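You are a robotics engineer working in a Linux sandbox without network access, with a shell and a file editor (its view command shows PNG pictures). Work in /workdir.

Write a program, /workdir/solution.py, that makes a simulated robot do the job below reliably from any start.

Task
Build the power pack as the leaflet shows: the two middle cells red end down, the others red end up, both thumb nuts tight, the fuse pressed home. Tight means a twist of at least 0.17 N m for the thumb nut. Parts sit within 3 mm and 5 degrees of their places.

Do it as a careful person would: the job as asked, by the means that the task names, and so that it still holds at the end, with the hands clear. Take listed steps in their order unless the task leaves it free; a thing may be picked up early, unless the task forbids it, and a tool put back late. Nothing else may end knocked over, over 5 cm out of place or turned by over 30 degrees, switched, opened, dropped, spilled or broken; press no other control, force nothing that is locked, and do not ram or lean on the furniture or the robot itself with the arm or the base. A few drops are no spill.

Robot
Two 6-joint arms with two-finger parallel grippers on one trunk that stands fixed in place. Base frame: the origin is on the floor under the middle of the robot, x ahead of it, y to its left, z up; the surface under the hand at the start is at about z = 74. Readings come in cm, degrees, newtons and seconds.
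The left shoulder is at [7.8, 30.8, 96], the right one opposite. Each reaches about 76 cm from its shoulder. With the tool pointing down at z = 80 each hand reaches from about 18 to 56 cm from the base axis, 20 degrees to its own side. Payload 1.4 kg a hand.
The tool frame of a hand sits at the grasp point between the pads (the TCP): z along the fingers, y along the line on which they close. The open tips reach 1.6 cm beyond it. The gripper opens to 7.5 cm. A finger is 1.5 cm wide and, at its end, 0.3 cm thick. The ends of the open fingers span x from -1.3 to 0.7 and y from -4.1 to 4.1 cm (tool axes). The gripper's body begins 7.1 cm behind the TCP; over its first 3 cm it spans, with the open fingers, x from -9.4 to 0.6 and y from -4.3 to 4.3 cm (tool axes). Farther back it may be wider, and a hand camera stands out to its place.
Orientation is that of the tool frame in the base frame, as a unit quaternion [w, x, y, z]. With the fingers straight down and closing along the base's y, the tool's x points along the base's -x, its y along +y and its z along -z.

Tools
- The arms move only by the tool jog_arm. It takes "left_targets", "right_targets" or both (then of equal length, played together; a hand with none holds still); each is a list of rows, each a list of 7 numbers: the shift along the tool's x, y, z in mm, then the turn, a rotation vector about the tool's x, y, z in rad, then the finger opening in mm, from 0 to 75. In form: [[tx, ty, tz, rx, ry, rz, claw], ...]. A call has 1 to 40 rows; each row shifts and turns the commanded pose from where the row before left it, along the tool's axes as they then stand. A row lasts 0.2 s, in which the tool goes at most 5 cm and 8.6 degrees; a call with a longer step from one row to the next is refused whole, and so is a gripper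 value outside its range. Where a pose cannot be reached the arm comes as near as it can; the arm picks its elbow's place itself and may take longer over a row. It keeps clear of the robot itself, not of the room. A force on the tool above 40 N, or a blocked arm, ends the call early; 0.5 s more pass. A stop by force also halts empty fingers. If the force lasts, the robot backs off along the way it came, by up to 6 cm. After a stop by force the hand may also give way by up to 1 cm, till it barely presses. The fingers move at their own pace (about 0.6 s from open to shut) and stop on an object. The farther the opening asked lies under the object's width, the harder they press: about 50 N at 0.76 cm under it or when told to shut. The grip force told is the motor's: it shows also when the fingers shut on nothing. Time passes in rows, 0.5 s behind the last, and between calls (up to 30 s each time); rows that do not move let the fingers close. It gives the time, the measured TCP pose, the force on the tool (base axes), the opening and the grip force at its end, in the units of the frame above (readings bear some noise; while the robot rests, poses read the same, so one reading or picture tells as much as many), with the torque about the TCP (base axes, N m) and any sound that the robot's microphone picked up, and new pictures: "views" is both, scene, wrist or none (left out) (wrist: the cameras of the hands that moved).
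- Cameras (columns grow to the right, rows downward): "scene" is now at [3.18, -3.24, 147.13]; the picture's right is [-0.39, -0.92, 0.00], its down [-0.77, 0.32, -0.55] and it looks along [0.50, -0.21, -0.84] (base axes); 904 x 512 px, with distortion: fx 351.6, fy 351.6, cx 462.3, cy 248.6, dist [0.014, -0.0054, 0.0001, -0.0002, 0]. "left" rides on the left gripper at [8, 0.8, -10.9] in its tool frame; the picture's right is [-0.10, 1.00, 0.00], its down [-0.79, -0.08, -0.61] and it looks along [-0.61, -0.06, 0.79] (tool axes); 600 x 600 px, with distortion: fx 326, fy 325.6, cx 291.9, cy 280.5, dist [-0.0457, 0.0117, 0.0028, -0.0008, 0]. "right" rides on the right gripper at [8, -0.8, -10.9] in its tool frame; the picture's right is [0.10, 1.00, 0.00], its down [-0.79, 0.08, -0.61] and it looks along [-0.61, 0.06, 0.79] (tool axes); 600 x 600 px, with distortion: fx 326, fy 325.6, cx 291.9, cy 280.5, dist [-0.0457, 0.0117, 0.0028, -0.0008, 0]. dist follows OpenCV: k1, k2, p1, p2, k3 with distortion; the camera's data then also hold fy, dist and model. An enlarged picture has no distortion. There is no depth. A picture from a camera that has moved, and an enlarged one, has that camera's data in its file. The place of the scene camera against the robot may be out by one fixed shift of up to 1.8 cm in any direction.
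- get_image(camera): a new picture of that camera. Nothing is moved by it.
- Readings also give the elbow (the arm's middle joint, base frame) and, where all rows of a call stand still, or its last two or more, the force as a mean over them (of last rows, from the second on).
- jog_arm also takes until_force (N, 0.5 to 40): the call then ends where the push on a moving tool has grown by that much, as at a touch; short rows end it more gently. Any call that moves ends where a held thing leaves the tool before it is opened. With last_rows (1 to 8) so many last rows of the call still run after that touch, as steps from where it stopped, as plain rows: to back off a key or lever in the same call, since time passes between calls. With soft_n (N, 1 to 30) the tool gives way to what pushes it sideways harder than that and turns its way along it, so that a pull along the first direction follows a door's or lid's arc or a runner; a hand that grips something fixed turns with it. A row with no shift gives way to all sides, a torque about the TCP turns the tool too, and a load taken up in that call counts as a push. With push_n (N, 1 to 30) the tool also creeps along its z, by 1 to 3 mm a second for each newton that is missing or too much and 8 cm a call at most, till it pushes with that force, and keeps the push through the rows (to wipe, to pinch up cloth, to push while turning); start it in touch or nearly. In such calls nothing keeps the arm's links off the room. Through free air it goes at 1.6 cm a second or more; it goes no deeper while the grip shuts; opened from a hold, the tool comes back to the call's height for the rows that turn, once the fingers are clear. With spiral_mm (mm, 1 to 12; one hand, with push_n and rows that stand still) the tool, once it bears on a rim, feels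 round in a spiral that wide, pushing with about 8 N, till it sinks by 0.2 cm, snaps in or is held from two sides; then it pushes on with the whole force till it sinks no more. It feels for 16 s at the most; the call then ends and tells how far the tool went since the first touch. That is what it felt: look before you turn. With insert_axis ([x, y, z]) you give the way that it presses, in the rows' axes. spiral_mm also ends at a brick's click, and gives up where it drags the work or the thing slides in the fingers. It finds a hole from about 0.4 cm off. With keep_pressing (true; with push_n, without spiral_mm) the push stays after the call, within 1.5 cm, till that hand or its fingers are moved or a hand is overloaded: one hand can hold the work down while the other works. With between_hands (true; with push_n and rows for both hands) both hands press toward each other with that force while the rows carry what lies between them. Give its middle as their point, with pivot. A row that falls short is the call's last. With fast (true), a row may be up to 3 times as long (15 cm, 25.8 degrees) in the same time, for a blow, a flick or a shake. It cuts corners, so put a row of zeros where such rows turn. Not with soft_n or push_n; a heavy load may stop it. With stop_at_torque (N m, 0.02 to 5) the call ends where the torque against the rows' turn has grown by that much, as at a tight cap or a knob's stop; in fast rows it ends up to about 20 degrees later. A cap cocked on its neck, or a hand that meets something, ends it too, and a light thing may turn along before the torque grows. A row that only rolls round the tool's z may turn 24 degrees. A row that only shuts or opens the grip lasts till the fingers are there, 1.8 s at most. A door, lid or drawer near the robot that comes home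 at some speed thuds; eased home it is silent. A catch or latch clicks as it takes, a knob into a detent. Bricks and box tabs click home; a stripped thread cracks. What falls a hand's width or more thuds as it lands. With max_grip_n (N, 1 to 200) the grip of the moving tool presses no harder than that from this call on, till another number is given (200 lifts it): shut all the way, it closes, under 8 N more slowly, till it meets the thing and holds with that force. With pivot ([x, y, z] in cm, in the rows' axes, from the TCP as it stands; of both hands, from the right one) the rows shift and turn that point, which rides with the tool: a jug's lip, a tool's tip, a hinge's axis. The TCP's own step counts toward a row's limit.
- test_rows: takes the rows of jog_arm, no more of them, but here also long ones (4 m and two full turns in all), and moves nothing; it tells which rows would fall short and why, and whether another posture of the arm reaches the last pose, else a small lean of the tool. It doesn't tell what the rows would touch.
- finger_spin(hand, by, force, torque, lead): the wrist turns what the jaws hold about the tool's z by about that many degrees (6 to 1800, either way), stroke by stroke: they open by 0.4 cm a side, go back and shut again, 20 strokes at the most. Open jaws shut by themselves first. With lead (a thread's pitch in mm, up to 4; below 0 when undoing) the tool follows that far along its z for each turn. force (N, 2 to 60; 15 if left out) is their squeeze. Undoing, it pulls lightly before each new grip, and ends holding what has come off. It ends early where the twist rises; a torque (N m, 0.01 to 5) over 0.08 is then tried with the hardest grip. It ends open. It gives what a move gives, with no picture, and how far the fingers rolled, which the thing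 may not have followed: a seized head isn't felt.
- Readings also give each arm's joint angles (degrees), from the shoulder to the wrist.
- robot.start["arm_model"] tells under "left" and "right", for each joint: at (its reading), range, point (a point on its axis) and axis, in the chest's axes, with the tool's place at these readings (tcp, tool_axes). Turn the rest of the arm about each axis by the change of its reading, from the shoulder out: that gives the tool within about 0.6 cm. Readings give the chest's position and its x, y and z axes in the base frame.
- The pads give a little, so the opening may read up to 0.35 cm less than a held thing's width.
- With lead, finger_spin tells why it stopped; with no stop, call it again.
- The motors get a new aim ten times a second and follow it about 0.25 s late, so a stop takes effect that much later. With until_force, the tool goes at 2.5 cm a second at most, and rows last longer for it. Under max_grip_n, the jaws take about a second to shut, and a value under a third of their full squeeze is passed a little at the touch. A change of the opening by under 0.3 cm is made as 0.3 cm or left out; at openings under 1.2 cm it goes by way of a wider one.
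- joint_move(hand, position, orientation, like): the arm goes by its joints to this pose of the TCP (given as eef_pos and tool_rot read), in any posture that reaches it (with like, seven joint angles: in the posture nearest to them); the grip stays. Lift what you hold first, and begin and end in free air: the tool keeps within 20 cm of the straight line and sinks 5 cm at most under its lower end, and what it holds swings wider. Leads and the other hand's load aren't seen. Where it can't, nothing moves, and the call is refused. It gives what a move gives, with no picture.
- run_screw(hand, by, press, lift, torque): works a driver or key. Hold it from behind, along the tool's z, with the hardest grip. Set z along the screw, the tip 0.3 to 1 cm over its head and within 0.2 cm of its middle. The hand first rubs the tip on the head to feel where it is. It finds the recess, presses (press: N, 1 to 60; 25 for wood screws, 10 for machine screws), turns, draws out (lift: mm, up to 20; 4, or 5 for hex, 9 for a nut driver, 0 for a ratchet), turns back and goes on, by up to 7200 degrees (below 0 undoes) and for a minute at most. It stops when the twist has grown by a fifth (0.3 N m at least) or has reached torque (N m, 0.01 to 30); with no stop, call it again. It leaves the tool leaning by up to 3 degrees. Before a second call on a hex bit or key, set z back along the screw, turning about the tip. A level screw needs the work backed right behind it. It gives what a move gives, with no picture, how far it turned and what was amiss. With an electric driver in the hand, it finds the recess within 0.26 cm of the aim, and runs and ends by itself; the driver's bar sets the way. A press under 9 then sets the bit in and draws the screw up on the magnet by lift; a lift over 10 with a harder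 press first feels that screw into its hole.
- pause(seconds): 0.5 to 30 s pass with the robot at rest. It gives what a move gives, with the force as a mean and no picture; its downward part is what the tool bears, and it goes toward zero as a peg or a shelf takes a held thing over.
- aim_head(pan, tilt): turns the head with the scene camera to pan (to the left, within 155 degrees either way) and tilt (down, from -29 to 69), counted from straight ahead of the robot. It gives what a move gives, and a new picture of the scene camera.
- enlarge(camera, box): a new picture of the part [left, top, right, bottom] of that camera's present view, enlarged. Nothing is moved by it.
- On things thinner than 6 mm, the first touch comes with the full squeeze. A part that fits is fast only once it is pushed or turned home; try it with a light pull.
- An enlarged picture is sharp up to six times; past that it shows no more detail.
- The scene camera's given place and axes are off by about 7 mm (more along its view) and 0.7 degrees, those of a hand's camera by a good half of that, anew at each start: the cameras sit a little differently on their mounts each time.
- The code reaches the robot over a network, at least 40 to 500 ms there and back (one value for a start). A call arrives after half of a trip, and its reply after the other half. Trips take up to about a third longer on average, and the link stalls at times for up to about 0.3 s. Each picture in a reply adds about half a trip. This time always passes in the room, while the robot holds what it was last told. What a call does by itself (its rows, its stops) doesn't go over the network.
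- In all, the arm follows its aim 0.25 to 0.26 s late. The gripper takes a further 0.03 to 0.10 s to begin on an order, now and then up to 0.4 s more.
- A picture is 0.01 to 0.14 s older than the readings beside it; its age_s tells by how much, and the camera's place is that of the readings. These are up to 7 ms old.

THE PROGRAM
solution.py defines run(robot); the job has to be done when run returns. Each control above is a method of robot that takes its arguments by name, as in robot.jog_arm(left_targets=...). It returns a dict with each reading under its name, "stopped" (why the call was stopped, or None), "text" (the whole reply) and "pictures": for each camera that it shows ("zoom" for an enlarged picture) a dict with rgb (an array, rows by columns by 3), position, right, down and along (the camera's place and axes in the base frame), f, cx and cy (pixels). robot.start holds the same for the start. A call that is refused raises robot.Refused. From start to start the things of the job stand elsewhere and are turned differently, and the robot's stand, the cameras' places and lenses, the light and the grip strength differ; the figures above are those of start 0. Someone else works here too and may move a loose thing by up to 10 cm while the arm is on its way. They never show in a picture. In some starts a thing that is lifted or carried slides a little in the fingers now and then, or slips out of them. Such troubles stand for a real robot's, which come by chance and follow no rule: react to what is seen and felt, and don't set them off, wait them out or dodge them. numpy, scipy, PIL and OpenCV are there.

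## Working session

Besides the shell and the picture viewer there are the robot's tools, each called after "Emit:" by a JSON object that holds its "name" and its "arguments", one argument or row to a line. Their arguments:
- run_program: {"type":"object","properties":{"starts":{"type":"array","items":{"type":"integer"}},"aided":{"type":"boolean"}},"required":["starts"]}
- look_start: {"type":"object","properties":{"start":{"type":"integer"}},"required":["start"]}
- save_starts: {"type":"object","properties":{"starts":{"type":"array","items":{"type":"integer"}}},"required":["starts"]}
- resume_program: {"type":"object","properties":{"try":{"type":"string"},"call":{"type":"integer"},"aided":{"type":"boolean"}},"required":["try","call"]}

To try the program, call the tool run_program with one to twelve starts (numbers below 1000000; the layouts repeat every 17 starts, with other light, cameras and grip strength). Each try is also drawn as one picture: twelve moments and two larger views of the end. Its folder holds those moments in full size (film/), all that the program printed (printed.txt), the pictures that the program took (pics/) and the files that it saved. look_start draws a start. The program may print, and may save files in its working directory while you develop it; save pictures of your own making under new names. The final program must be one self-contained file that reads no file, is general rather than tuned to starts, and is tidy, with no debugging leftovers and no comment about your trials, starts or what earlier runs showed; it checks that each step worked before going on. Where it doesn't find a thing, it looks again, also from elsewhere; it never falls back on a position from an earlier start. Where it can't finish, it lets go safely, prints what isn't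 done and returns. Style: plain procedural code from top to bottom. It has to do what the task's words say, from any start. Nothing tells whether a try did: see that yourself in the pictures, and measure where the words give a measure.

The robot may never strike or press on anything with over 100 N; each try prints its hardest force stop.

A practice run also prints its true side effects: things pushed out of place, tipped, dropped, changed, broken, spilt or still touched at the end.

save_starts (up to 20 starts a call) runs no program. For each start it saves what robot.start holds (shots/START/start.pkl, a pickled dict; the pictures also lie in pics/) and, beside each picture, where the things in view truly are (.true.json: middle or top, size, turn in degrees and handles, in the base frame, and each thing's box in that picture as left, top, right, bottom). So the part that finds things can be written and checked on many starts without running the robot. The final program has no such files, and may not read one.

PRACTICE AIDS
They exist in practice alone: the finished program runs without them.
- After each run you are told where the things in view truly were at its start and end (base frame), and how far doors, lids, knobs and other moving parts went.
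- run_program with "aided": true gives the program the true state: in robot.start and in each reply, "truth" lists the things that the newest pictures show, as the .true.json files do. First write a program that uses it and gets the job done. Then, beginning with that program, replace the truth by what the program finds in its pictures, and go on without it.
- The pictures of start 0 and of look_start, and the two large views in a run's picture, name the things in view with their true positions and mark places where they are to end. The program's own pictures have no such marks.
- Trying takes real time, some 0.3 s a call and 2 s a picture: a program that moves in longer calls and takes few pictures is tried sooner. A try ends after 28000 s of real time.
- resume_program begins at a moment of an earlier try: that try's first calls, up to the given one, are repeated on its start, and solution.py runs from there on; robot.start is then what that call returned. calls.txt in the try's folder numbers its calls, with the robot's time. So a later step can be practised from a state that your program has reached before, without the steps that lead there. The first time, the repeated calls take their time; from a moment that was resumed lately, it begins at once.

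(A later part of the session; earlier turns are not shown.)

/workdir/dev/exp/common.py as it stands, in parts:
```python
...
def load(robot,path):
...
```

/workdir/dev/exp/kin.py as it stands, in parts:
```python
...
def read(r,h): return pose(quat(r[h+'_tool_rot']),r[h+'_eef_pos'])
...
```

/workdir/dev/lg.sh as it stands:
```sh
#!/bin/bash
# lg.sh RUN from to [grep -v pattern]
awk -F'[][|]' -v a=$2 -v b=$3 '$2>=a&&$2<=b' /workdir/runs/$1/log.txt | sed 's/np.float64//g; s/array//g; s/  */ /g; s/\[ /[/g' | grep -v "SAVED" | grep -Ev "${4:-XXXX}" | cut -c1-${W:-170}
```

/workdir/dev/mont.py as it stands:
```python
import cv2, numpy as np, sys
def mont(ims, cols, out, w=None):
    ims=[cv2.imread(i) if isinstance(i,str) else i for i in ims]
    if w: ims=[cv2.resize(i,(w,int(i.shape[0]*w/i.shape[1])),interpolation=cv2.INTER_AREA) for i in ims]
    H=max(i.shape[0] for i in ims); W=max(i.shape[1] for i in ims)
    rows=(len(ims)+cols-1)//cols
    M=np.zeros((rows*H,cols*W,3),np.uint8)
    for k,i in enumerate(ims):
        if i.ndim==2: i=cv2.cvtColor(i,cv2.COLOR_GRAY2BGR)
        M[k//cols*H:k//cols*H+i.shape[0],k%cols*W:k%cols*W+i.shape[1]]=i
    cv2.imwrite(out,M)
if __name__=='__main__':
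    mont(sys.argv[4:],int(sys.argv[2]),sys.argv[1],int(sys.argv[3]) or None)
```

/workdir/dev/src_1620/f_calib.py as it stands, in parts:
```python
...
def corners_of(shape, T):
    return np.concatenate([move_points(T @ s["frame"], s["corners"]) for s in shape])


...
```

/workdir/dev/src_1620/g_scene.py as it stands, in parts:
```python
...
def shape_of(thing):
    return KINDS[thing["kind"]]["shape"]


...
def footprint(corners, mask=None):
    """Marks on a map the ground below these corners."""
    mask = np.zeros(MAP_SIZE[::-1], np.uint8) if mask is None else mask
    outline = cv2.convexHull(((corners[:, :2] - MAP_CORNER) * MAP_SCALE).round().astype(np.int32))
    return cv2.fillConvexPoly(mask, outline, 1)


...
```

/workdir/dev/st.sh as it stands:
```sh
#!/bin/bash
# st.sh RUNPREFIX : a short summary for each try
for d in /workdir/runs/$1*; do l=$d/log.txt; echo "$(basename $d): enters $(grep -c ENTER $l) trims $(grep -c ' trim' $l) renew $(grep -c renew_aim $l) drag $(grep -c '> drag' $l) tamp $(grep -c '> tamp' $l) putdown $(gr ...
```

```bash
cd /workdir/dev; ./st.sh 057; W=260 ./lg.sh 057_start2013 25 60 "locate .* True\|renew_aim" | head -30; grep PLAN ../runs/056_start109/log.txt | cut -c1-220
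```

```text
057_start2011: enters 15 trims 33 renew 26 drag 0 tamp 0 putdown 4 fails:  1 middlecell  fuse 2 snd snap 
[336|732] TROUBLE a place is out of the right arm's reach
057_start2012: enters 18 trims 36 renew 32 drag 0 tamp 0 putdown 4 fails:  1 spacerframe 1 narrowcap 3 thumbnut  fuse 1 snd snap 
[348|746] TROUBLE the nut is not where it was
057_start2013: enters 18 trims 25 renew 35 drag 0 tamp 0 putdown 0 fails:  1 narrowcap  fuse 0 snd 
[336|660] TROUBLE no hand has room to turn the nut
[347|672] TROUBLE no hand has room to turn the nut
[356|678] TROUBLE no hand has room to turn the nut
[365|683] TROUBLE no hand has room to turn the nut
[374|689] TROUBLE no hand has room to turn the nut
[383|695] TROUBLE no hand has room to turn the nut
[392|700] TROUBLE no hand has room to turn the nut
057_start2014: enters 21 trims 36 renew 23 drag 0 tamp 0 putdown 2 fails:  8 thumbnut  fuse 1 snd snap 
[267|659] TROUBLE the board is not where it was
057_start2015: enters 14 trims 14 renew 25 drag 0 tamp 0 putdown 1 fails:  fuse 1 snd snap 
[351|847] TROUBLE the nut is not where it was
[374|887] STOP jog_arm stopped in row 6 (right hand): the held thing left the tool; the commanded pose is now the measur
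[375|888] TROUBLE something has slipped out of the right hand
057_start2016: enters 14 trims 26 renew 38 drag 0 tamp 0 putdown 6 fails:  1 narrowcap  fuse 1 snd snap 
[47|135] STOP jog_arm stopped in row 6 (right hand): the held thing left the tool; the commanded pose is now the measure
[48|136] TROUBLE something has slipped out of the right hand
[237|540] TROUBLE a place is out of the left arm's reach
[248|551] TROUBLE a place is out of the left arm's reach
[269|588] TROUBLE the fingers do not get round the cell
[509|1122] TROUBLE the nut is not where it was
057_start2017: enters 14 trims 20 renew 30 drag 0 tamp 0 putdown 4 fails:  1 thumbnut  fuse 1 snd snap 
057_start2018: enters 13 trims 28 renew 23 drag 0 tamp 0 putdown 1 fails:  fuse 1 snd snap 
057_start2019: enters 43 trims 102 renew 30 drag 0 tamp 0 putdown 4 fails:  28 thumbnut  fuse 1 snd snap 
[450|876] TROUBLE the thumb nut 1 does not go into its place
[562|1069] TROUBLE the thumb nut 1 does not go into its place
057_start2020: enters 17 trims 24 renew 20 drag 0 tamp 0 putdown 1 fails:  1 board[0  fuse 1 snd snap 
057_start2021: enters 15 trims 30 renew 29 drag 1 tamp 0 putdown 4 fails:  2 thumbnut  fuse 1 snd snap 
[210|468] TROUBLE the fingers do not get round the cell
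057_start2022: enters 17 trims 23 renew 17 drag 0 tamp 0 putdown 0 fails:  2 outercell 1 narrowcap  fuse 1 snd snap 
[26|60] calib 9 rms 0.86 [49.7 0.03 74. ]
[28|65] calib 10 rms 0.90 [49.65 0.1 74. ]
[29|71] calib 10 rms 0.92 [49.61 0.15 74. ]
[29|71] found [('board', [59.1, -31.6, 75.5]), ('rest', [52.6, -21.7, 74.9]), ('wide cap', [40.1, -23.4, 74.5]), ('narrow cap', [33.5, 10.3, 74.6]), ('cell', [62.2, 22.9, 77.4]), ('cell', [59.8, 7.5, 77.4]), ('cell', [39.9, 0.6, 77.5]), ('cell', [51.0, 17.5, 7
[29|71] == ready_base ()
[29|71] PLAN (([49.6, 0.2]), (-81.0), (36.6)) [] [] 27.3s
[29|71] == seat_part middle cell 1
[29|71] > pick_up cell right
[31|100] locate cell True [0.88] moved [0.15 0.07 -0.21] turn [0.13 0.25 5.48] at [40.03 0.64 73.99]
[34|106] grasp right cell lean -10 miss [0.08 0.02 -0.04 0.01 0.05 -0.09] w 1.73 q [51. 48. 80. 51. 9. -94.]
[36|108] hold cell score [0.35, 0.98] change [-0.18 0.04 0.04 0.65 0.26 0.11] vs grip [-0.11 0.04 -0. 0.65 0.31 0.11] w 1.69
[36|108] > hand_over right None
[36|108] > renew_aim right
[38|116] > renew_aim right
[40|117] hold cell score [0.69, 0.75] change [-0.06 -0. 0.07 -0.43 0.21 -0.11] vs grip [-0.16 0.05 0.07 0.23 0.52 0. ] w 1.69
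[41|123] > renew_aim left
[46|129] grasp left cell lean 20 miss [0.07 -0. 0.04 0.05 0.1 0.15] w 1.73 q [-12. 43. 99. 46. 67. -83.]
[49|138] > renew_aim right
[51|144] > renew_aim left
[53|145] hold cell score [0.64, 0.74, 0.73, 0.73, 0.73, 0.73] change [-0.04 0.01 -0.07 0.22 -1.08 -0.01] vs grip [0.04 0.01 -0.03 0.22 -0.98 -0.01] w 1.73
[53|145] pack score [0.81] change [0.06 0.08 -0.02 -0.02 -0.36 -0.03]
[56|150] hold cell score [0.74, 0.74] change [0. -0. -0. 0. -0. -0.] vs grip [0.04 0.01 -0.03 0.22 -0.98 -0.01] w 1.73
[56|150] pack score [0.75] change [-0.08 0.01 0.03 -0.07 0.25 0.13]
[57|153] ENTER middle cell 1 [0 0] True [0.09 0.03 0.52 0.09 -0.07 -0.05] [-2.9, 1.9, -0.2]
[58|155] SINK True [0.14 0.02 0.09 0.05 -0.15 -0.18] [1.5, -1.7, 1.9]
[29|70] PLAN (array([49.5,  0.1]), np.float64(-82.0), np.float64(36.6)) (array([38. , -7.5]), np.float64(-82.0), 0.0) [('cell', array([40.,  0.])), ('fuse', array([ 41., -15.])), ('nut', array([ 36., -10.])), ('nut', arr
[42|117] PLAN (array([49.5,  0.1]), np.float64(-82.0), np.float64(36.6)) (array([38. , -7.5]), np.float64(-82.0), 0.0) [('fuse', array([ 41., -15.])), ('nut', array([ 36., -10.])), ('nut', array([37., -4.]))] 3.6s
[55|146] PLAN (array([49.5,  0.1]), np.float64(-82.0), np.float64(36.6)) (array([38. , -7.5]), np.float64(-82.0), 0.0) [('nut', array([ 36., -10.])), ('nut', array([37., -4.]))] 3.9s
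[66|173] PLAN (array([49.5,  0.1]), np.float64(-82.0), np.float64(36.6)) (array([38. , -7.5]), np.float64(-82.0), 0.0) [('nut', array([37., -4.]))] 2.1s
[79|198] PLAN (array([49.5,  0.1]), np.float64(-82.0), np.float64(36.6)) (array([38. , -7.5]), np.float64(-82.0), 0.0) [] 0.1s
[90|226] PLAN (array([39.2, -7.1]), np.float64(-80.0), np.float64(0.3)) [] [] 0.1s
```

```bash
cd /workdir/dev; cat lib.py | head -30 | cut -c1-200; cat > /tmp/t.py <<'E'
import sys,pickle
exec(open('lib.py').read())
ims=[]
for r in sys.argv[1:]:
    b=pickle.load(open('/workdir/runs/%s/s0.pkl'%r,'rb'))[0]
    im=np.dstack([b['bare']*120+b['table']*60]*3).astype(np.uint8)
    for t in b['things']:
        m=footprint(corners_of(shape_of(t),t['pose'])); cs,_=cv2.findContours(m,cv2.RETR_EXTERNAL,cv2.CHAIN_APPROX_NONE); cv2.drawContours(im,cs,-1,(0,0,255),1)
    ims.append(cv2.resize(im[::-1,::-1].transpose(1,0,2),None,fx=1.5,fy=1.5,interpolation=cv2.INTER_NEAREST))
cv2.imwrite('a.png',np.vstack(ims))
E
python3 /tmp/t.py 057_start2013 056_start109
```

```text
import glob,pickle,sys,time,os,json
for _f in sorted(glob.glob('/workdir/dev/src/*.py')): exec(compile(open(_f).read(),_f,'exec'))
np.set_printoptions(precision=2,suppress=True,linewidth=200)
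sys.path.insert(0,'/workdir/dev')
from mont import mont
def overlay(pic,items,others=(),crop=True,scale=1,gamma=0.8):
    im=(255*(np.clip(pic['image'],0,255)/255)**gamma).astype(np.uint8)[...,::-1].copy()
    if scale!=1: im=cv2.resize(im,None,fx=scale,fy=scale,interpolation=cv2.INTER_CUBIC)
    U=[]
    for k,(shape,T) in enumerate(items):
        p,o,c,b=contour(shape,T,others); uv=(project(pic,move_points(T,p))+.5)*scale-.5; U.append(uv)
        for u in uv:
            if abs(u).max()<5000: cv2.circle(im,(int(u[0]*16),int(u[1]*16)),12,[(255,0,255),(0,255,255),(255,255,0)][k%3],-1,cv2.LINE_AA,4)
    if crop and sum(len(u) for u in U):
        U=np.concatenate(U); a=np.maximum(U.min(0)-25,0).astype(int); b=(U.max(0)+25).astype(int)
        if (b-a).min()>10 and a[0]<im.shape[1]-10 and a[1]<im.shape[0]-10: im=im[a[1]:b[1],a[0]:b[0]]
    return im
def undist(p,zoom=1.5,box=None):
    h,w=p['rgb'].shape[:2]; K=np.array([[p['f'],0,p['cx']],[0,p['fy'],p['cy']],[0,0,1]]); K2=K.copy(); K2[1,1]=p['f']; K2[:2]*=zoom
    m=cv2.initUndistortRectifyMap(K,np.array(p['dist']),None,K2,(int(w*zoom),int(h*zoom)),cv2.CV_32FC1)
    return dict(p,rgb=cv2.remap(p['rgb'],*m,cv2.INTER_CUBIC),f=K2[0,0],cx=K2[0,2],cy=K2[1,2])
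def loadb(run,name):
    b,_=pickle.load(open(sorted(glob.glob('/workdir/runs/%s*/%s.pkl'%(run,name)))[-1],'rb'))
    for a in b['arms']:
        OFFSET[a['hand']]=a['offset']
        if a['held']: a['grip']=GRIPS[a['held']['kind']][a['grip']['name']]
    return b
def readpic(f):
    j=json.load(open(f[:-4]+'.json')); j=j.get('camera_data',j)
    return dict(j,rgb=cv2.imread(f)[...,::-1].copy(),f=j.get('f',j.get('fx')))
```

View /workdir/dev/a.png

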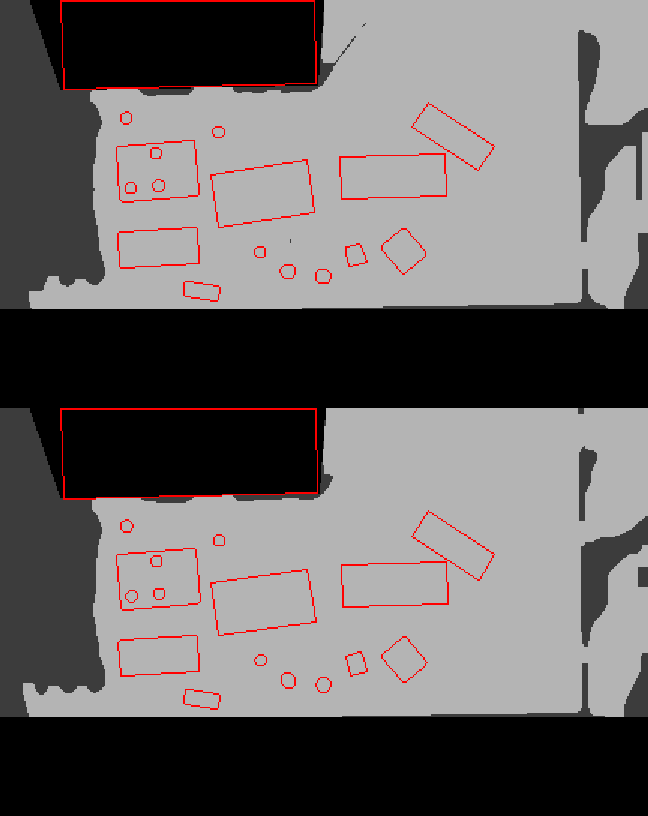

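```bash
cd /workdir/dev; wc -l src/*.py; cat src/g_scene.py
```

```text
    66 src/a_math.py
   274 src/b_vision.py
    85 src/c_models.py
    70 src/d_kin.py
   227 src/e_arm.py
   143 src/f_calib.py
   403 src/g_scene.py
   342 src/h_plan.py
   241 src/i_hand.py
   234 src/j_build.py
   115 src/k_nut.py
   130 src/l_base.py
   178 src/m_run.py
  2508 total


# ----------------------------------------------------------------------------- the view from the head

BENCH = np.array([(x, y, TABLE) for x in (16, 45, 74) for y in (-58, 36)] + [(72, 0, TABLE + 30)])
GAZES = [dict(pan=-8, tilt=52), dict(pan=2, tilt=46), dict(pan=-18, tilt=57)]


def overview(robot, gaze):
    """One sharp picture of the bench, pieced together from enlargements of the head's view."""
    wide = robot.aim_head(**gaze)["pictures"]["scene"]
    height, width = wide["rgb"].shape[:2]
    uv = project(wide, move_points(inv(camera_frame(wide)), BENCH))
    low, high = np.maximum(uv.min(0), 0), np.minimum(uv.max(0), (width, height))
    zoom, tile = 3, (high - low) / 2
    f, centre = zoom * wide["f"], zoom * (np.array([wide["cx"], wide["cy"]]) - low)
    size = tuple((zoom * (high - low)).astype(int).tolist())
    total, weight = np.zeros(size[::-1] + (3,), np.float32), np.full(size[::-1] + (1,), 1e-6, np.float32)
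    for corner in itertools.product((0, 1), repeat=2):
        box = np.r_[low + tile * corner - 6, low + tile * corner + tile + 6].clip(0, (width, height) * 2)
        piece = robot.enlarge(camera="scene", box=box.astype(int).tolist())["pictures"]["zoom"]
        k = f / piece["f"]
        M = np.array([(k, 0, centre[0] - k * piece["cx"]), (0, k, centre[1] - k * piece["cy"])])
        layers = cv2.warpAffine(np.dstack([piece["rgb"], np.ones(piece["rgb"].shape[:2])]).astype(np.float32), M, size)
        total, weight = total + layers[..., :3], weight + layers[..., 3:]
    return dict(wide, rgb=total / weight, f=f, cx=centre[0], cy=centre[1])


# ----------------------------------------------------------------------------- finding things
# A thing is a dict with its kind and its pose. For each kind: its shape, the turn about z after which it is the
# same again, and the ways it may lie on the table, each with the solid whose colour gives it away.

def lying(solid, R=None, height=0.0):
    return dict(solid=solid, pose=pose(R, (0, 0, height)))


KINDS = {
    "base": dict(shape=BASE, period=360, ways=[lying(BASE[2])]),
    "leaflet": dict(shape=LEAFLET, period=360, ways=[]),
    "rest": dict(shape=REST, period=360, ways=[lying(REST[0])]),
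    "holder": dict(shape=HOLDER, period=180, ways=[lying(HOLDER[1])]),
    "frame": dict(shape=FRAME, period=180, ways=[lying(FRAME[1])]),
    "board": dict(shape=BOARD, period=360, ways=[lying(BOARD[0], rx(roll), 0.5) for roll in (0, -30, 30)]),
    "wide cap": dict(shape=WIDE, period=180, ways=[lying(WIDE[0])]),
    "narrow cap": dict(shape=NARROW, period=180, ways=[lying(NARROW[0])]),
    "fuse": dict(shape=FUSE, period=180, ways=[lying(FUSE[0], rx(90), 0.45)]),
    "cell": dict(shape=CELL, period=0, ways=[lying(CELL[1], height=0.2), lying(CELL[0], ry(90), 0.92)]),
    "nut": dict(shape=NUT, period=0, ways=[lying(NUT[0]), lying(NUT[0], rx(35), 0.35), lying(NUT[0], rz(45) @ rx(35), 0.35)]),
}
COUNTS = {"board": 1, "rest": 1, "wide cap": 1, "narrow cap": 1, "cell": 6, "holder": 1, "frame": 1, "fuse": 1, "nut": 2}
FIXTURES = ["rest", "holder"]
PARTS = [kind for kind in COUNTS if kind not in FIXTURES]
SUPPORT = {"cell": "holder", "holder": "cell", "board": "rest", "rest": "board"}
MAP_CORNER, MAP_SIZE, MAP_SCALE = np.array([14.0, -64.0]), (272, 432), 4


def shape_of(thing):
    return KINDS[thing["kind"]]["shape"]


def middle_of(thing):
    corners = corners_of(shape_of(thing), thing["pose"])
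    return (corners.min(0) + corners.max(0)) / 2


def plan_view(picture, height):
    """The picture as a map of the level plane at this height over the table."""
    x, y = np.meshgrid(*(np.arange(n) / MAP_SCALE + c for n, c in zip(MAP_SIZE, MAP_CORNER)))
    uv = project(picture, move_points(inv(picture["frame"]), np.dstack([x, y, np.full(x.shape, TABLE + height)])))
    return sample(picture["image"], uv) * in_picture(picture, uv)[..., None]


def footprint(corners, mask=None):
    """Marks on a map the ground below these corners."""
    mask = np.zeros(MAP_SIZE[::-1], np.uint8) if mask is None else mask
    outline = cv2.convexHull(((corners[:, :2] - MAP_CORNER) * MAP_SCALE).round().astype(np.int32))
    return cv2.fillConvexPoly(mask, outline, 1)


def lightness(view):
    light = view.mean(2)
    return light / (np.median(light[light > 0]) if light.any() else 1.0)


def bare_ground(picture):
    """A map of where the picture shows an even grey, as of the bare table."""
    view = plan_view(picture, 0)
    light = cv2.GaussianBlur(lightness(view), (0, 0), 0.8)
    slope = np.hypot(*np.gradient(np.log(light + 0.1)))
    return ((likeness(view)[..., COLOURS.index("grey")] > 0.9) & (light > 0.6) & (slope < 0.035)).astype(np.uint8)


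def largest_patch(mask):
    _, labels, stats, _ = cv2.connectedComponentsWithStats(cv2.morphologyEx(mask, cv2.MORPH_OPEN, np.ones((7, 7))))
    return (labels == 1 + stats[1:, cv2.CC_STAT_AREA].argmax()).astype(np.uint8)


def table_top(picture):
    """A map of the ground behind the table's front edge."""
    patch = largest_patch(bare_ground(picture))
    return np.maximum.accumulate(np.broadcast_to(patch.max(0), patch.shape), axis=1)


def image_on_table(picture, thing):
    """The places on the table that lie behind a thing's corners, as the camera sees them."""
    eye = picture["frame"][:3, 3]
    rays = corners_of([s for s in shape_of(thing) if s["colour"] != "none"], thing["pose"]) - eye
    return eye + rays * (TABLE - eye[2]) / rays[:, 2:]


def colour_peaks(picture, way, ground, count):
    """The poses on this ground at which a patch of colour best fills the outline of a way's solid."""
    solid = way["solid"]
    corners, colour = move_points(way["pose"], solid["corners"]), solid["colour"]
    centre = corners.mean(0)
    view = plan_view(picture, (centre[2] + corners[:, 2].max()) / 2)
    amount, light = likeness(view)[..., COLOURS.index(colour)] * ground, lightness(view)
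    known = np.ones_like(light)
    if colour == "black":
        amount *= np.clip((0.6 - light) / 0.1, 0, 1) * (light > 0)
    if colour == "white":
        known = (amount * (light > 0.45)).astype(np.float32)
        amount = np.log(light + 0.01) / 0.3

    def mean_under(kernel):
        share = cv2.filter2D(known, -1, kernel / kernel.sum())
        return cv2.filter2D((amount * known).astype(np.float32), -1, kernel / kernel.sum()) / np.maximum(share, 0.01), share

    half, yaws, answers = int((solid["radius"] + 1.2) * MAP_SCALE), range(0, 180, 10), []
    for yaw in yaws:
        outline = (((corners - centre) @ rz(yaw).T)[:, :2] * MAP_SCALE + half).round().astype(np.int32)
        inside = cv2.fillConvexPoly(np.zeros((2 * half + 1,) * 2, np.float32), cv2.convexHull(outline), 1)
        around = cv2.dilate(inside, np.ones((9, 9)))
        for x, y, r in solid["holes"] if colour == "white" else ():
            cv2.circle(inside, (rz(yaw)[:2, :2] @ (x, y) * MAP_SCALE + half).round().astype(int).tolist(), int(r * MAP_SCALE), 0, -1)
        (within, seen), (beyond, seen_around) = mean_under(inside), mean_under(around - inside)
        answers.append((within - beyond) * seen * seen_around)
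    best, turn = np.max(answers, 0), np.argmax(answers, 0)
    rows, columns = np.nonzero((best == cv2.dilate(best, np.ones((7, 7)))) & (best > 0.12) & (ground > 0))
    return [(np.r_[MAP_CORNER + np.array([columns[k], rows[k]]) / MAP_SCALE, TABLE], yaws[turn[rows[k], columns[k]]],
             pose(p=-centre * (1, 1, 0)) @ way["pose"]) for k in np.argsort(-best[rows, columns])[:count]]


def in_sight(picture, T, radius, things):
    """The solids, in the camera's frame, that are seen in about the same direction as a ball at T."""
    view = inv(picture["frame"])
    centre = (view @ T)[:3, 3]
    solids = []
    for s in [s for thing in things for s in placed(shape_of(thing), view @ thing["pose"])]:
        middle = move_points(s["frame"], s["middle"])
        apart = np.linalg.norm(unit(middle) - unit(centre))
        if apart < s["radius"] / np.linalg.norm(middle) + radius / np.linalg.norm(centre):
            solids.append(s)
    return solids + placed(ROBOT_PLATE, view) + picture.get("own", [])


def fit(picture, shape, T, about, spread, others, reaches=(0.6, 0.25)):
    """Refines a pose in the robot's frame, which may be off by spread along and about the axes of the frame about."""
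    local, expected = inv(about) @ T, inv(picture["frame"]) @ about
    A = expected
    for reach in reaches:
        A, score, count = refine(picture, placed(shape, local), A, expected, spread, others, reach)
    return rigid(picture["frame"] @ A @ local), score * min(1.0, count / 25)


def track(picture, shape, T, turns, reach, things, spread, axes=np.eye(3), slack=0.25):
    """Finds a shape near pose T, shifted within the xy plane of the axes and turned about their z.

    Gives its pose and its score."""
    view, corners = inv(picture["frame"]), corners_of(shape, np.eye(4))
    middle = (corners.min(0) + corners.max(0)) / 2
    about = pose(axes, move_points(T, middle))
    others = in_sight(picture, about, np.linalg.norm(corners - middle, axis=1).max() + reach, things)
    starts = [view @ about @ pose(rz(turn)) @ inv(about) @ T for turn in turns]
    best = (T, 0.0)
    for _, A in search(picture, shape, starts, grid(reach, slack) @ (view[:3, :3] @ axes).T, others, slack, 4):
        A = picture["frame"] @ A
        found = fit(picture, shape, A, pose(axes, move_points(A, middle)), spread, others, (2.5 * slack, 0.25))
        best = max(best, found, key=lambda f: f[1])
        if best[1] > 0.85:
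            break
    return best


def leeway(kind):
    """How far the height and tilt of a part on the table may differ from what is expected."""
    return {"board": (1, 1, 0.6, 8, 8, 8), "cell": (1, 1, 0.2, 0.7, 0.7, 8)}.get(kind, (1, 1, 0.1, 0.7, 0.7, 8))


def spot(picture, kind, things, table, count=1, spread=None, least=0.58):
    """Looks on the table for up to count more things of a kind, apart from those known. Gives their poses."""
    taken = np.zeros(MAP_SIZE[::-1], np.uint8)
    for thing in things:
        if thing["kind"] != SUPPORT.get(kind) and thing["pose"][2, 3] < TABLE + 4:
            footprint(corners_of(shape_of(thing), thing["pose"]), taken)
    found = []
    for way in KINDS[kind]["ways"]:
        if sum(score > 0.8 for _, score in found) >= count:
            break
        turns = [turn + more for turn in (0, 90, 180, 270) for more in (-14, -7, 0, 7, 14)]
        if way["pose"][2, 2] ** 2 > 0.99:
            turns = [turn for turn in turns if turn < KINDS[kind]["period"] - 20] or [0]
        for place, yaw, T in colour_peaks(picture, way, table * (1 - taken), count + 5):
            if sum(score > 0.8 for _, score in found) >= count:
                break
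            reach, slack = (4.5, 0.4) if way["solid"]["radius"] > 5 else (1.2, 0.25)
            found.append(track(picture, KINDS[kind]["shape"], pose(rz(yaw), place) @ T, turns, reach, things,
                               spread or leeway(kind), slack=slack))
            found.sort(key=lambda f: -f[1])
            places = [middle_of(dict(kind=kind, pose=T)) for T, _ in found]
            found = [f for k, f in enumerate(found) if all(np.linalg.norm(places[k] - p) > 1.6 for p in places[:k])]
    return [T for T, score in found if score > least and is_vacant(kind, T, things)][:count]


def is_vacant(kind, T, things):
    """Whether no known thing fills the place where a thing of a kind is seen."""
    middle = middle_of(dict(kind=kind, pose=T))[None]
    return all(outside(body_at(thing["kind"], thing["pose"]), middle) > 0 for thing in things if thing["kind"] != SUPPORT.get(kind))


def level(T):
    """A pose that stands flat on the table below T."""
    return pose(rz(np.degrees(np.arctan2(T[1, 0], T[0, 0]))), (T[0, 3], T[1, 3], TABLE))


def chart_bench(bench, picture):
    """Finds the leaflet, the table top and all things on it, and notes where the table is bare."""
    things, table = bench["things"], table_top(picture)
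    T, score = track(picture, LEAFLET, pose(p=things[0]["pose"][:3, 3] + (12, 0, 0)), range(-12, 13, 4), 22, things,
                     (2, 2, 0.1, 0.5, 0.5, 4), slack=0.7)
    if score > 0.5:
        things.append(dict(kind="leaflet", pose=T))
        table *= 1 - cv2.dilate(footprint(image_on_table(picture, things[-1])), np.ones((3, 3)))
    bench["table"] = table
    find_missing(bench, picture, COUNTS)
    bare = bare_ground(picture)
    for thing in things:
        shade = np.r_[image_on_table(picture, thing), corners_of(shape_of(thing), thing["pose"])]
        bare |= cv2.dilate(footprint(shade), np.ones((17, 17))) * (thing["kind"] != "leaflet")
    bench["bare"] = largest_patch(cv2.medianBlur(bare, 7) * table)


def lack(bench, kind):
    """How many things of a kind are not known."""
    return COUNTS[kind] - sum(thing["kind"] == kind for thing in bench["things"])


def find_missing(bench, picture, kinds):
    """Looks in a picture for the things of these kinds that are not known yet, as they would lie on the table."""
    for kind in kinds:
        if lack(bench, kind):
            found = spot(picture, kind, bench["things"], bench["table"], lack(bench, kind))
            bench["things"] += [dict(kind=kind, pose=T) for T in found]


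# ----------------------------------------------------------------------------- finding what has fallen
# A part that has slipped out of the fingers may lie in any attitude, and on top of other things.

def bright_solids(kind):
    shape = KINDS[kind]["shape"]
    return [s for s in shape if s["colour"] in HUES] or shape


def sketch_of(picture, kind, things):
    """A coarse copy of a picture. For each pixel it has the likeness to the colours, the ray, the distance to the known things,
    and how odd it is: 1 where it shows a colour of a part though no known thing has that there, nil where one has, else below nil."""
    zoom, view = 5 * (picture["frame"][2, 3] - TABLE) / picture["f"], inv(picture["frame"])
    image = cv2.resize(picture["image"], None, fx=zoom, fy=zoom, interpolation=cv2.INTER_AREA)
    sketch = dict(frame=picture["frame"], looks=likeness(image), f=zoom * picture["f"],
                  cx=zoom * (picture["cx"] + 0.5) - 0.5, cy=zoom * (picture["cy"] + 0.5) - 0.5)
    sketch["rays"] = rays_of(sketch, np.indices(image.shape[:2]).transpose(1, 2, 0)[..., ::-1])
    solids = [dict(s, colour="print" if thing["kind"] == "leaflet" else s["colour"])
              for thing in things for s in placed(shape_of(thing), view @ thing["pose"])] + picture["own"]
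    sketch["depth"], which = cast(solids, sketch["rays"])

    def expected(*colours):
        return np.array([s["colour"] in colours for s in solids] + ["table" in colours], np.uint8)[which].reshape(image.shape[:2])

    sketch["odd"] = np.full(image.shape[:2], -0.6, np.float32)
    for colour in {"orange" if s["colour"] == "copper" else s["colour"] for s in bright_solids(kind)} - {"none"}:
        shown = sketch["looks"][..., COLOURS.index(colour)] > 0.5
        if colour == "white":
            ground = np.float32(shown * expected("table") * (lightness(image) > 0.6) + 1e-3)
            contrast = image.mean(2) * cv2.blur(ground, (45, 45)) / cv2.blur(ground * image.mean(2), (45, 45))
            shown &= contrast > np.where(cv2.erode(expected(*HUES, "black"), np.ones((3, 3))), 0.8, 1.09)
        foreign = 1 - cv2.dilate(expected(colour, "print", *AKIN.get(colour, ())), np.ones((3, 3)))
        sketch["odd"][shown] = np.maximum(sketch["odd"], foreign)[shown]
    return dict(sketch, patches=cv2.connectedComponents((sketch["odd"] > 0).astype(np.uint8))[1].ravel())


def rays_of(picture, uv):
    return unit(np.c_[(np.reshape(uv, (-1, 2)) - (picture["cx"], picture["cy"])) / picture["f"], np.ones(np.size(uv) // 2)])


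def on_ray(picture, uv, height):
    """The place at this height that a picture shows at a pixel."""
    eye, ray = picture["frame"][:3, 3], picture["frame"][:3, :3] @ rays_of(picture, uv)[0]
    return eye + ray * (height - eye[2]) / min(ray[2], -1e-3)


def odd_places(picture, kind, things, table):
    """Where the odd patches of a part's colours would lie if they were low over the table, the largest first."""
    sketch = sketch_of(picture, kind, things)
    patches = cv2.morphologyEx((sketch["odd"] > 0).astype(np.uint8), cv2.MORPH_OPEN, np.ones((3, 3)))
    _, _, stats, centres = cv2.connectedComponentsWithStats(cv2.dilate(patches, np.ones((5, 5))))
    places = [on_ray(sketch, centres[k], TABLE + 2) for k in 1 + np.argsort(-stats[1:, cv2.CC_STAT_AREA])]
    return [p for p in places if on_map(table, p) and np.linalg.norm(p - picture["frame"][:3, 3]) < 50]


def attitudes(kind):
    """Rotations that cover all the ways in which a part can be turned."""
    period = KINDS[kind]["period"]
    apart = 22.5 if period else 11.25
    tilts = [rz(side) @ rx(tilt) @ rz(-side) for tilt in np.arange(0, 181, apart)
             for side in np.linspace(0, 360, max(round(360 * np.sin(np.radians(tilt)) / apart), 1), endpoint=False)]
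    return [R @ rz(turn) for R in tilts for turn in range(0, period or 1, 15)]


def likely_poses(sketch, kind, place):
    """The poses of a part, in about the direction of a place, whose outlines best take in the odd colours."""
    view, corners = inv(sketch["frame"]), corners_of(bright_solids(kind), np.eye(4))
    middle, pixel = corners.mean(0), project(sketch, move_points(view, place))
    reach = int(2.5 * np.ptp(corners, axis=0).max()) + 4
    odd = cv2.copyMakeBorder(sketch["odd"], *[100] * 4, cv2.BORDER_CONSTANT, value=-0.1)
    poses = []
    for clearance in (0, 1.2, 2.6, 5, 7.1, 8.4):
        options = []
        for R in attitudes(kind):
            height = TABLE + clearance - ((corners - middle) @ R[2]).min()
            T = pose(R, on_ray(sketch, pixel, height) - R @ middle)
            outline = cv2.convexHull(project(sketch, move_points(view @ T, corners)).round().astype(np.int32) + 100)
            left, top, width, depth = cv2.boundingRect(outline)
            window = odd[max(top - reach, 0):top + depth + reach, max(left - reach, 0):left + width + reach]
            if window.shape == (depth + 2 * reach, width + 2 * reach):
                inside = cv2.fillConvexPoly(np.zeros((depth, width), np.float32), outline - np.int32((left, top)), 1)
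                _, best, _, at = cv2.minMaxLoc(cv2.matchTemplate(window, inside, cv2.TM_CCORR))
                options.append((best, pose(R, on_ray(sketch, pixel + np.subtract(at, reach), height) - R @ middle)))
        poses += [T for _, T in sorted(options, key=lambda option: -option[0])[:60]]
    return poses


def agreement(sketch, kind, T):
    """How well a part at T, as far as the known things leave it in sight, accounts for the colours there; from 0 to 1."""
    own, odd = placed(KINDS[kind]["shape"], inv(sketch["frame"]) @ T), sketch["odd"].ravel()
    near, which = cast(own, sketch["rays"])
    seen = near < sketch["depth"] + 0.3
    colours = np.array([COLOURS.index(s["colour"]) for s in own])[which[seen]]
    match = sketch["looks"].reshape(len(odd), -1)[seen, colours] * np.interp(odd[seen], (-0.6, 0, 1), (0.5, 0.7, 1))
    match[colours == COLOURS.index("none")] = 0.5
    patch = np.isin(sketch["patches"], sketch["patches"][(which >= 0) & (odd > 0)])
    return match.sum() / max((seen | patch).sum(), 0.35 * (which >= 0).sum(), 1)


def climb(sketch, kind, T):
    """Shifts and turns a part from T, in ever smaller steps, for as long as it agrees better with a sketch."""
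    best, middle = agreement(sketch, kind, T), pose(p=middle_of(dict(kind=kind, pose=np.eye(4))))
    for size in (1, 1, 0.6, 0.6, 0.3):
        for step in size * np.diag([0.5, 0.5, 0.5, 0.14, 0.14, 0.14]):
            for A in (nudge(T @ middle, way * step) @ inv(middle) for way in (1, -1)):
                best, T = max((best, T), (agreement(sketch, kind, A), A), key=lambda option: option[0])
    return T


def fit_freely(picture, kind, T, others):
    return fit(picture, KINDS[kind]["shape"], T, pose(p=middle_of(dict(kind=kind, pose=T))), (1, 1, 1.5, 12, 12, 12), others, (0.8, 0.4, 0.2))


def twins(kind, T):
    """The other poses in which a part has much the same outline as at T."""
    middle = pose(p=corners_of(bright_solids(kind)[:1 + (kind == "cell")], np.eye(4)).mean(0))
    return [T @ middle @ pose(R) @ inv(middle) for R in (rx(180), ry(180), rz(180))[:3 if KINDS[kind]["period"] == 360 else 1]]


def true_side(picture, kind, T, things):
    """A part's pose T, or a twin of it that a picture bears out better. The frame's holes are chamfered on its underside."""
    if kind == "frame":
        top, bottom = sorted([T] + twins(kind, T), key=lambda A: A[:3, 2] @ (A - picture["frame"])[:3, 3])
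        rings = np.array([[(*point, 0.8) for at in SOCKETS for point in outline_disc(r, at)] for r in (1.06, 1.3)])
        near, far = sample(picture["image"], project(picture, move_points(inv(picture["frame"]) @ top, rings))).sum(-1) + 1
        return bottom if np.median(near / far) < 0.94 else top
    sketch, others, merits = sketch_of(picture, kind, things), in_sight(picture, T, 10, things), []
    fits = [fit_freely(picture, kind, A, others) for A in [T] + twins(kind, T)]
    for A, score in fits:
        detail = len(contour(KINDS[kind]["shape"], inv(picture["frame"]) @ A, others)[0])
        merits.append(score * agreement(sketch, kind, A) * detail ** 0.3)
    return fits[np.argmax(merits)][0] if max(merits) > (1.03 if kind == "nut" else 1.1) * merits[0] else T


def seek(picture, kind, things, place, guesses=()):
    """Finds a part in about the direction of a place, however it lies, but rather near some guesses. Gives its pose and its score."""
    sketch, starts, found = sketch_of(picture, kind, things), [], [(0.0, None, 0.0)]
    others, around = in_sight(picture, pose(p=place), 10, things), [body_at(thing["kind"], thing["pose"]) for thing in things]
    for T in sorted(likely_poses(sketch, kind, place), key=lambda T: -agreement(sketch, kind, T)):
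        if len(starts) < 14 and all((abs(difference(A, T)) > (1.5, 1.5, 1.5, 0.3, 0.3, 0.3)).any() for A in starts):
            starts.append(T)
    for favour, T in [(1.2, T) for T in guesses] + [(1.0, climb(sketch, kind, T)) for T in starts]:
        T, score = fit_freely(picture, kind, T, others)
        body, score = body_at(kind, T), score * min(agreement(sketch, kind, T) + 0.3, 1)
        if -1 < body["low"][2] - TABLE and min(body["low"][2] - TABLE, gap(body, around)) < 1 and is_vacant(
                kind, T, [thing for thing in things if thing["kind"] == kind]):
            found.append((score * (favour if score > 0.68 else 1), T, score))
    _, T, score = max(found, key=lambda option: option[0])
    return true_side(picture, kind, T, things) if score > 0.6 else T, score
```

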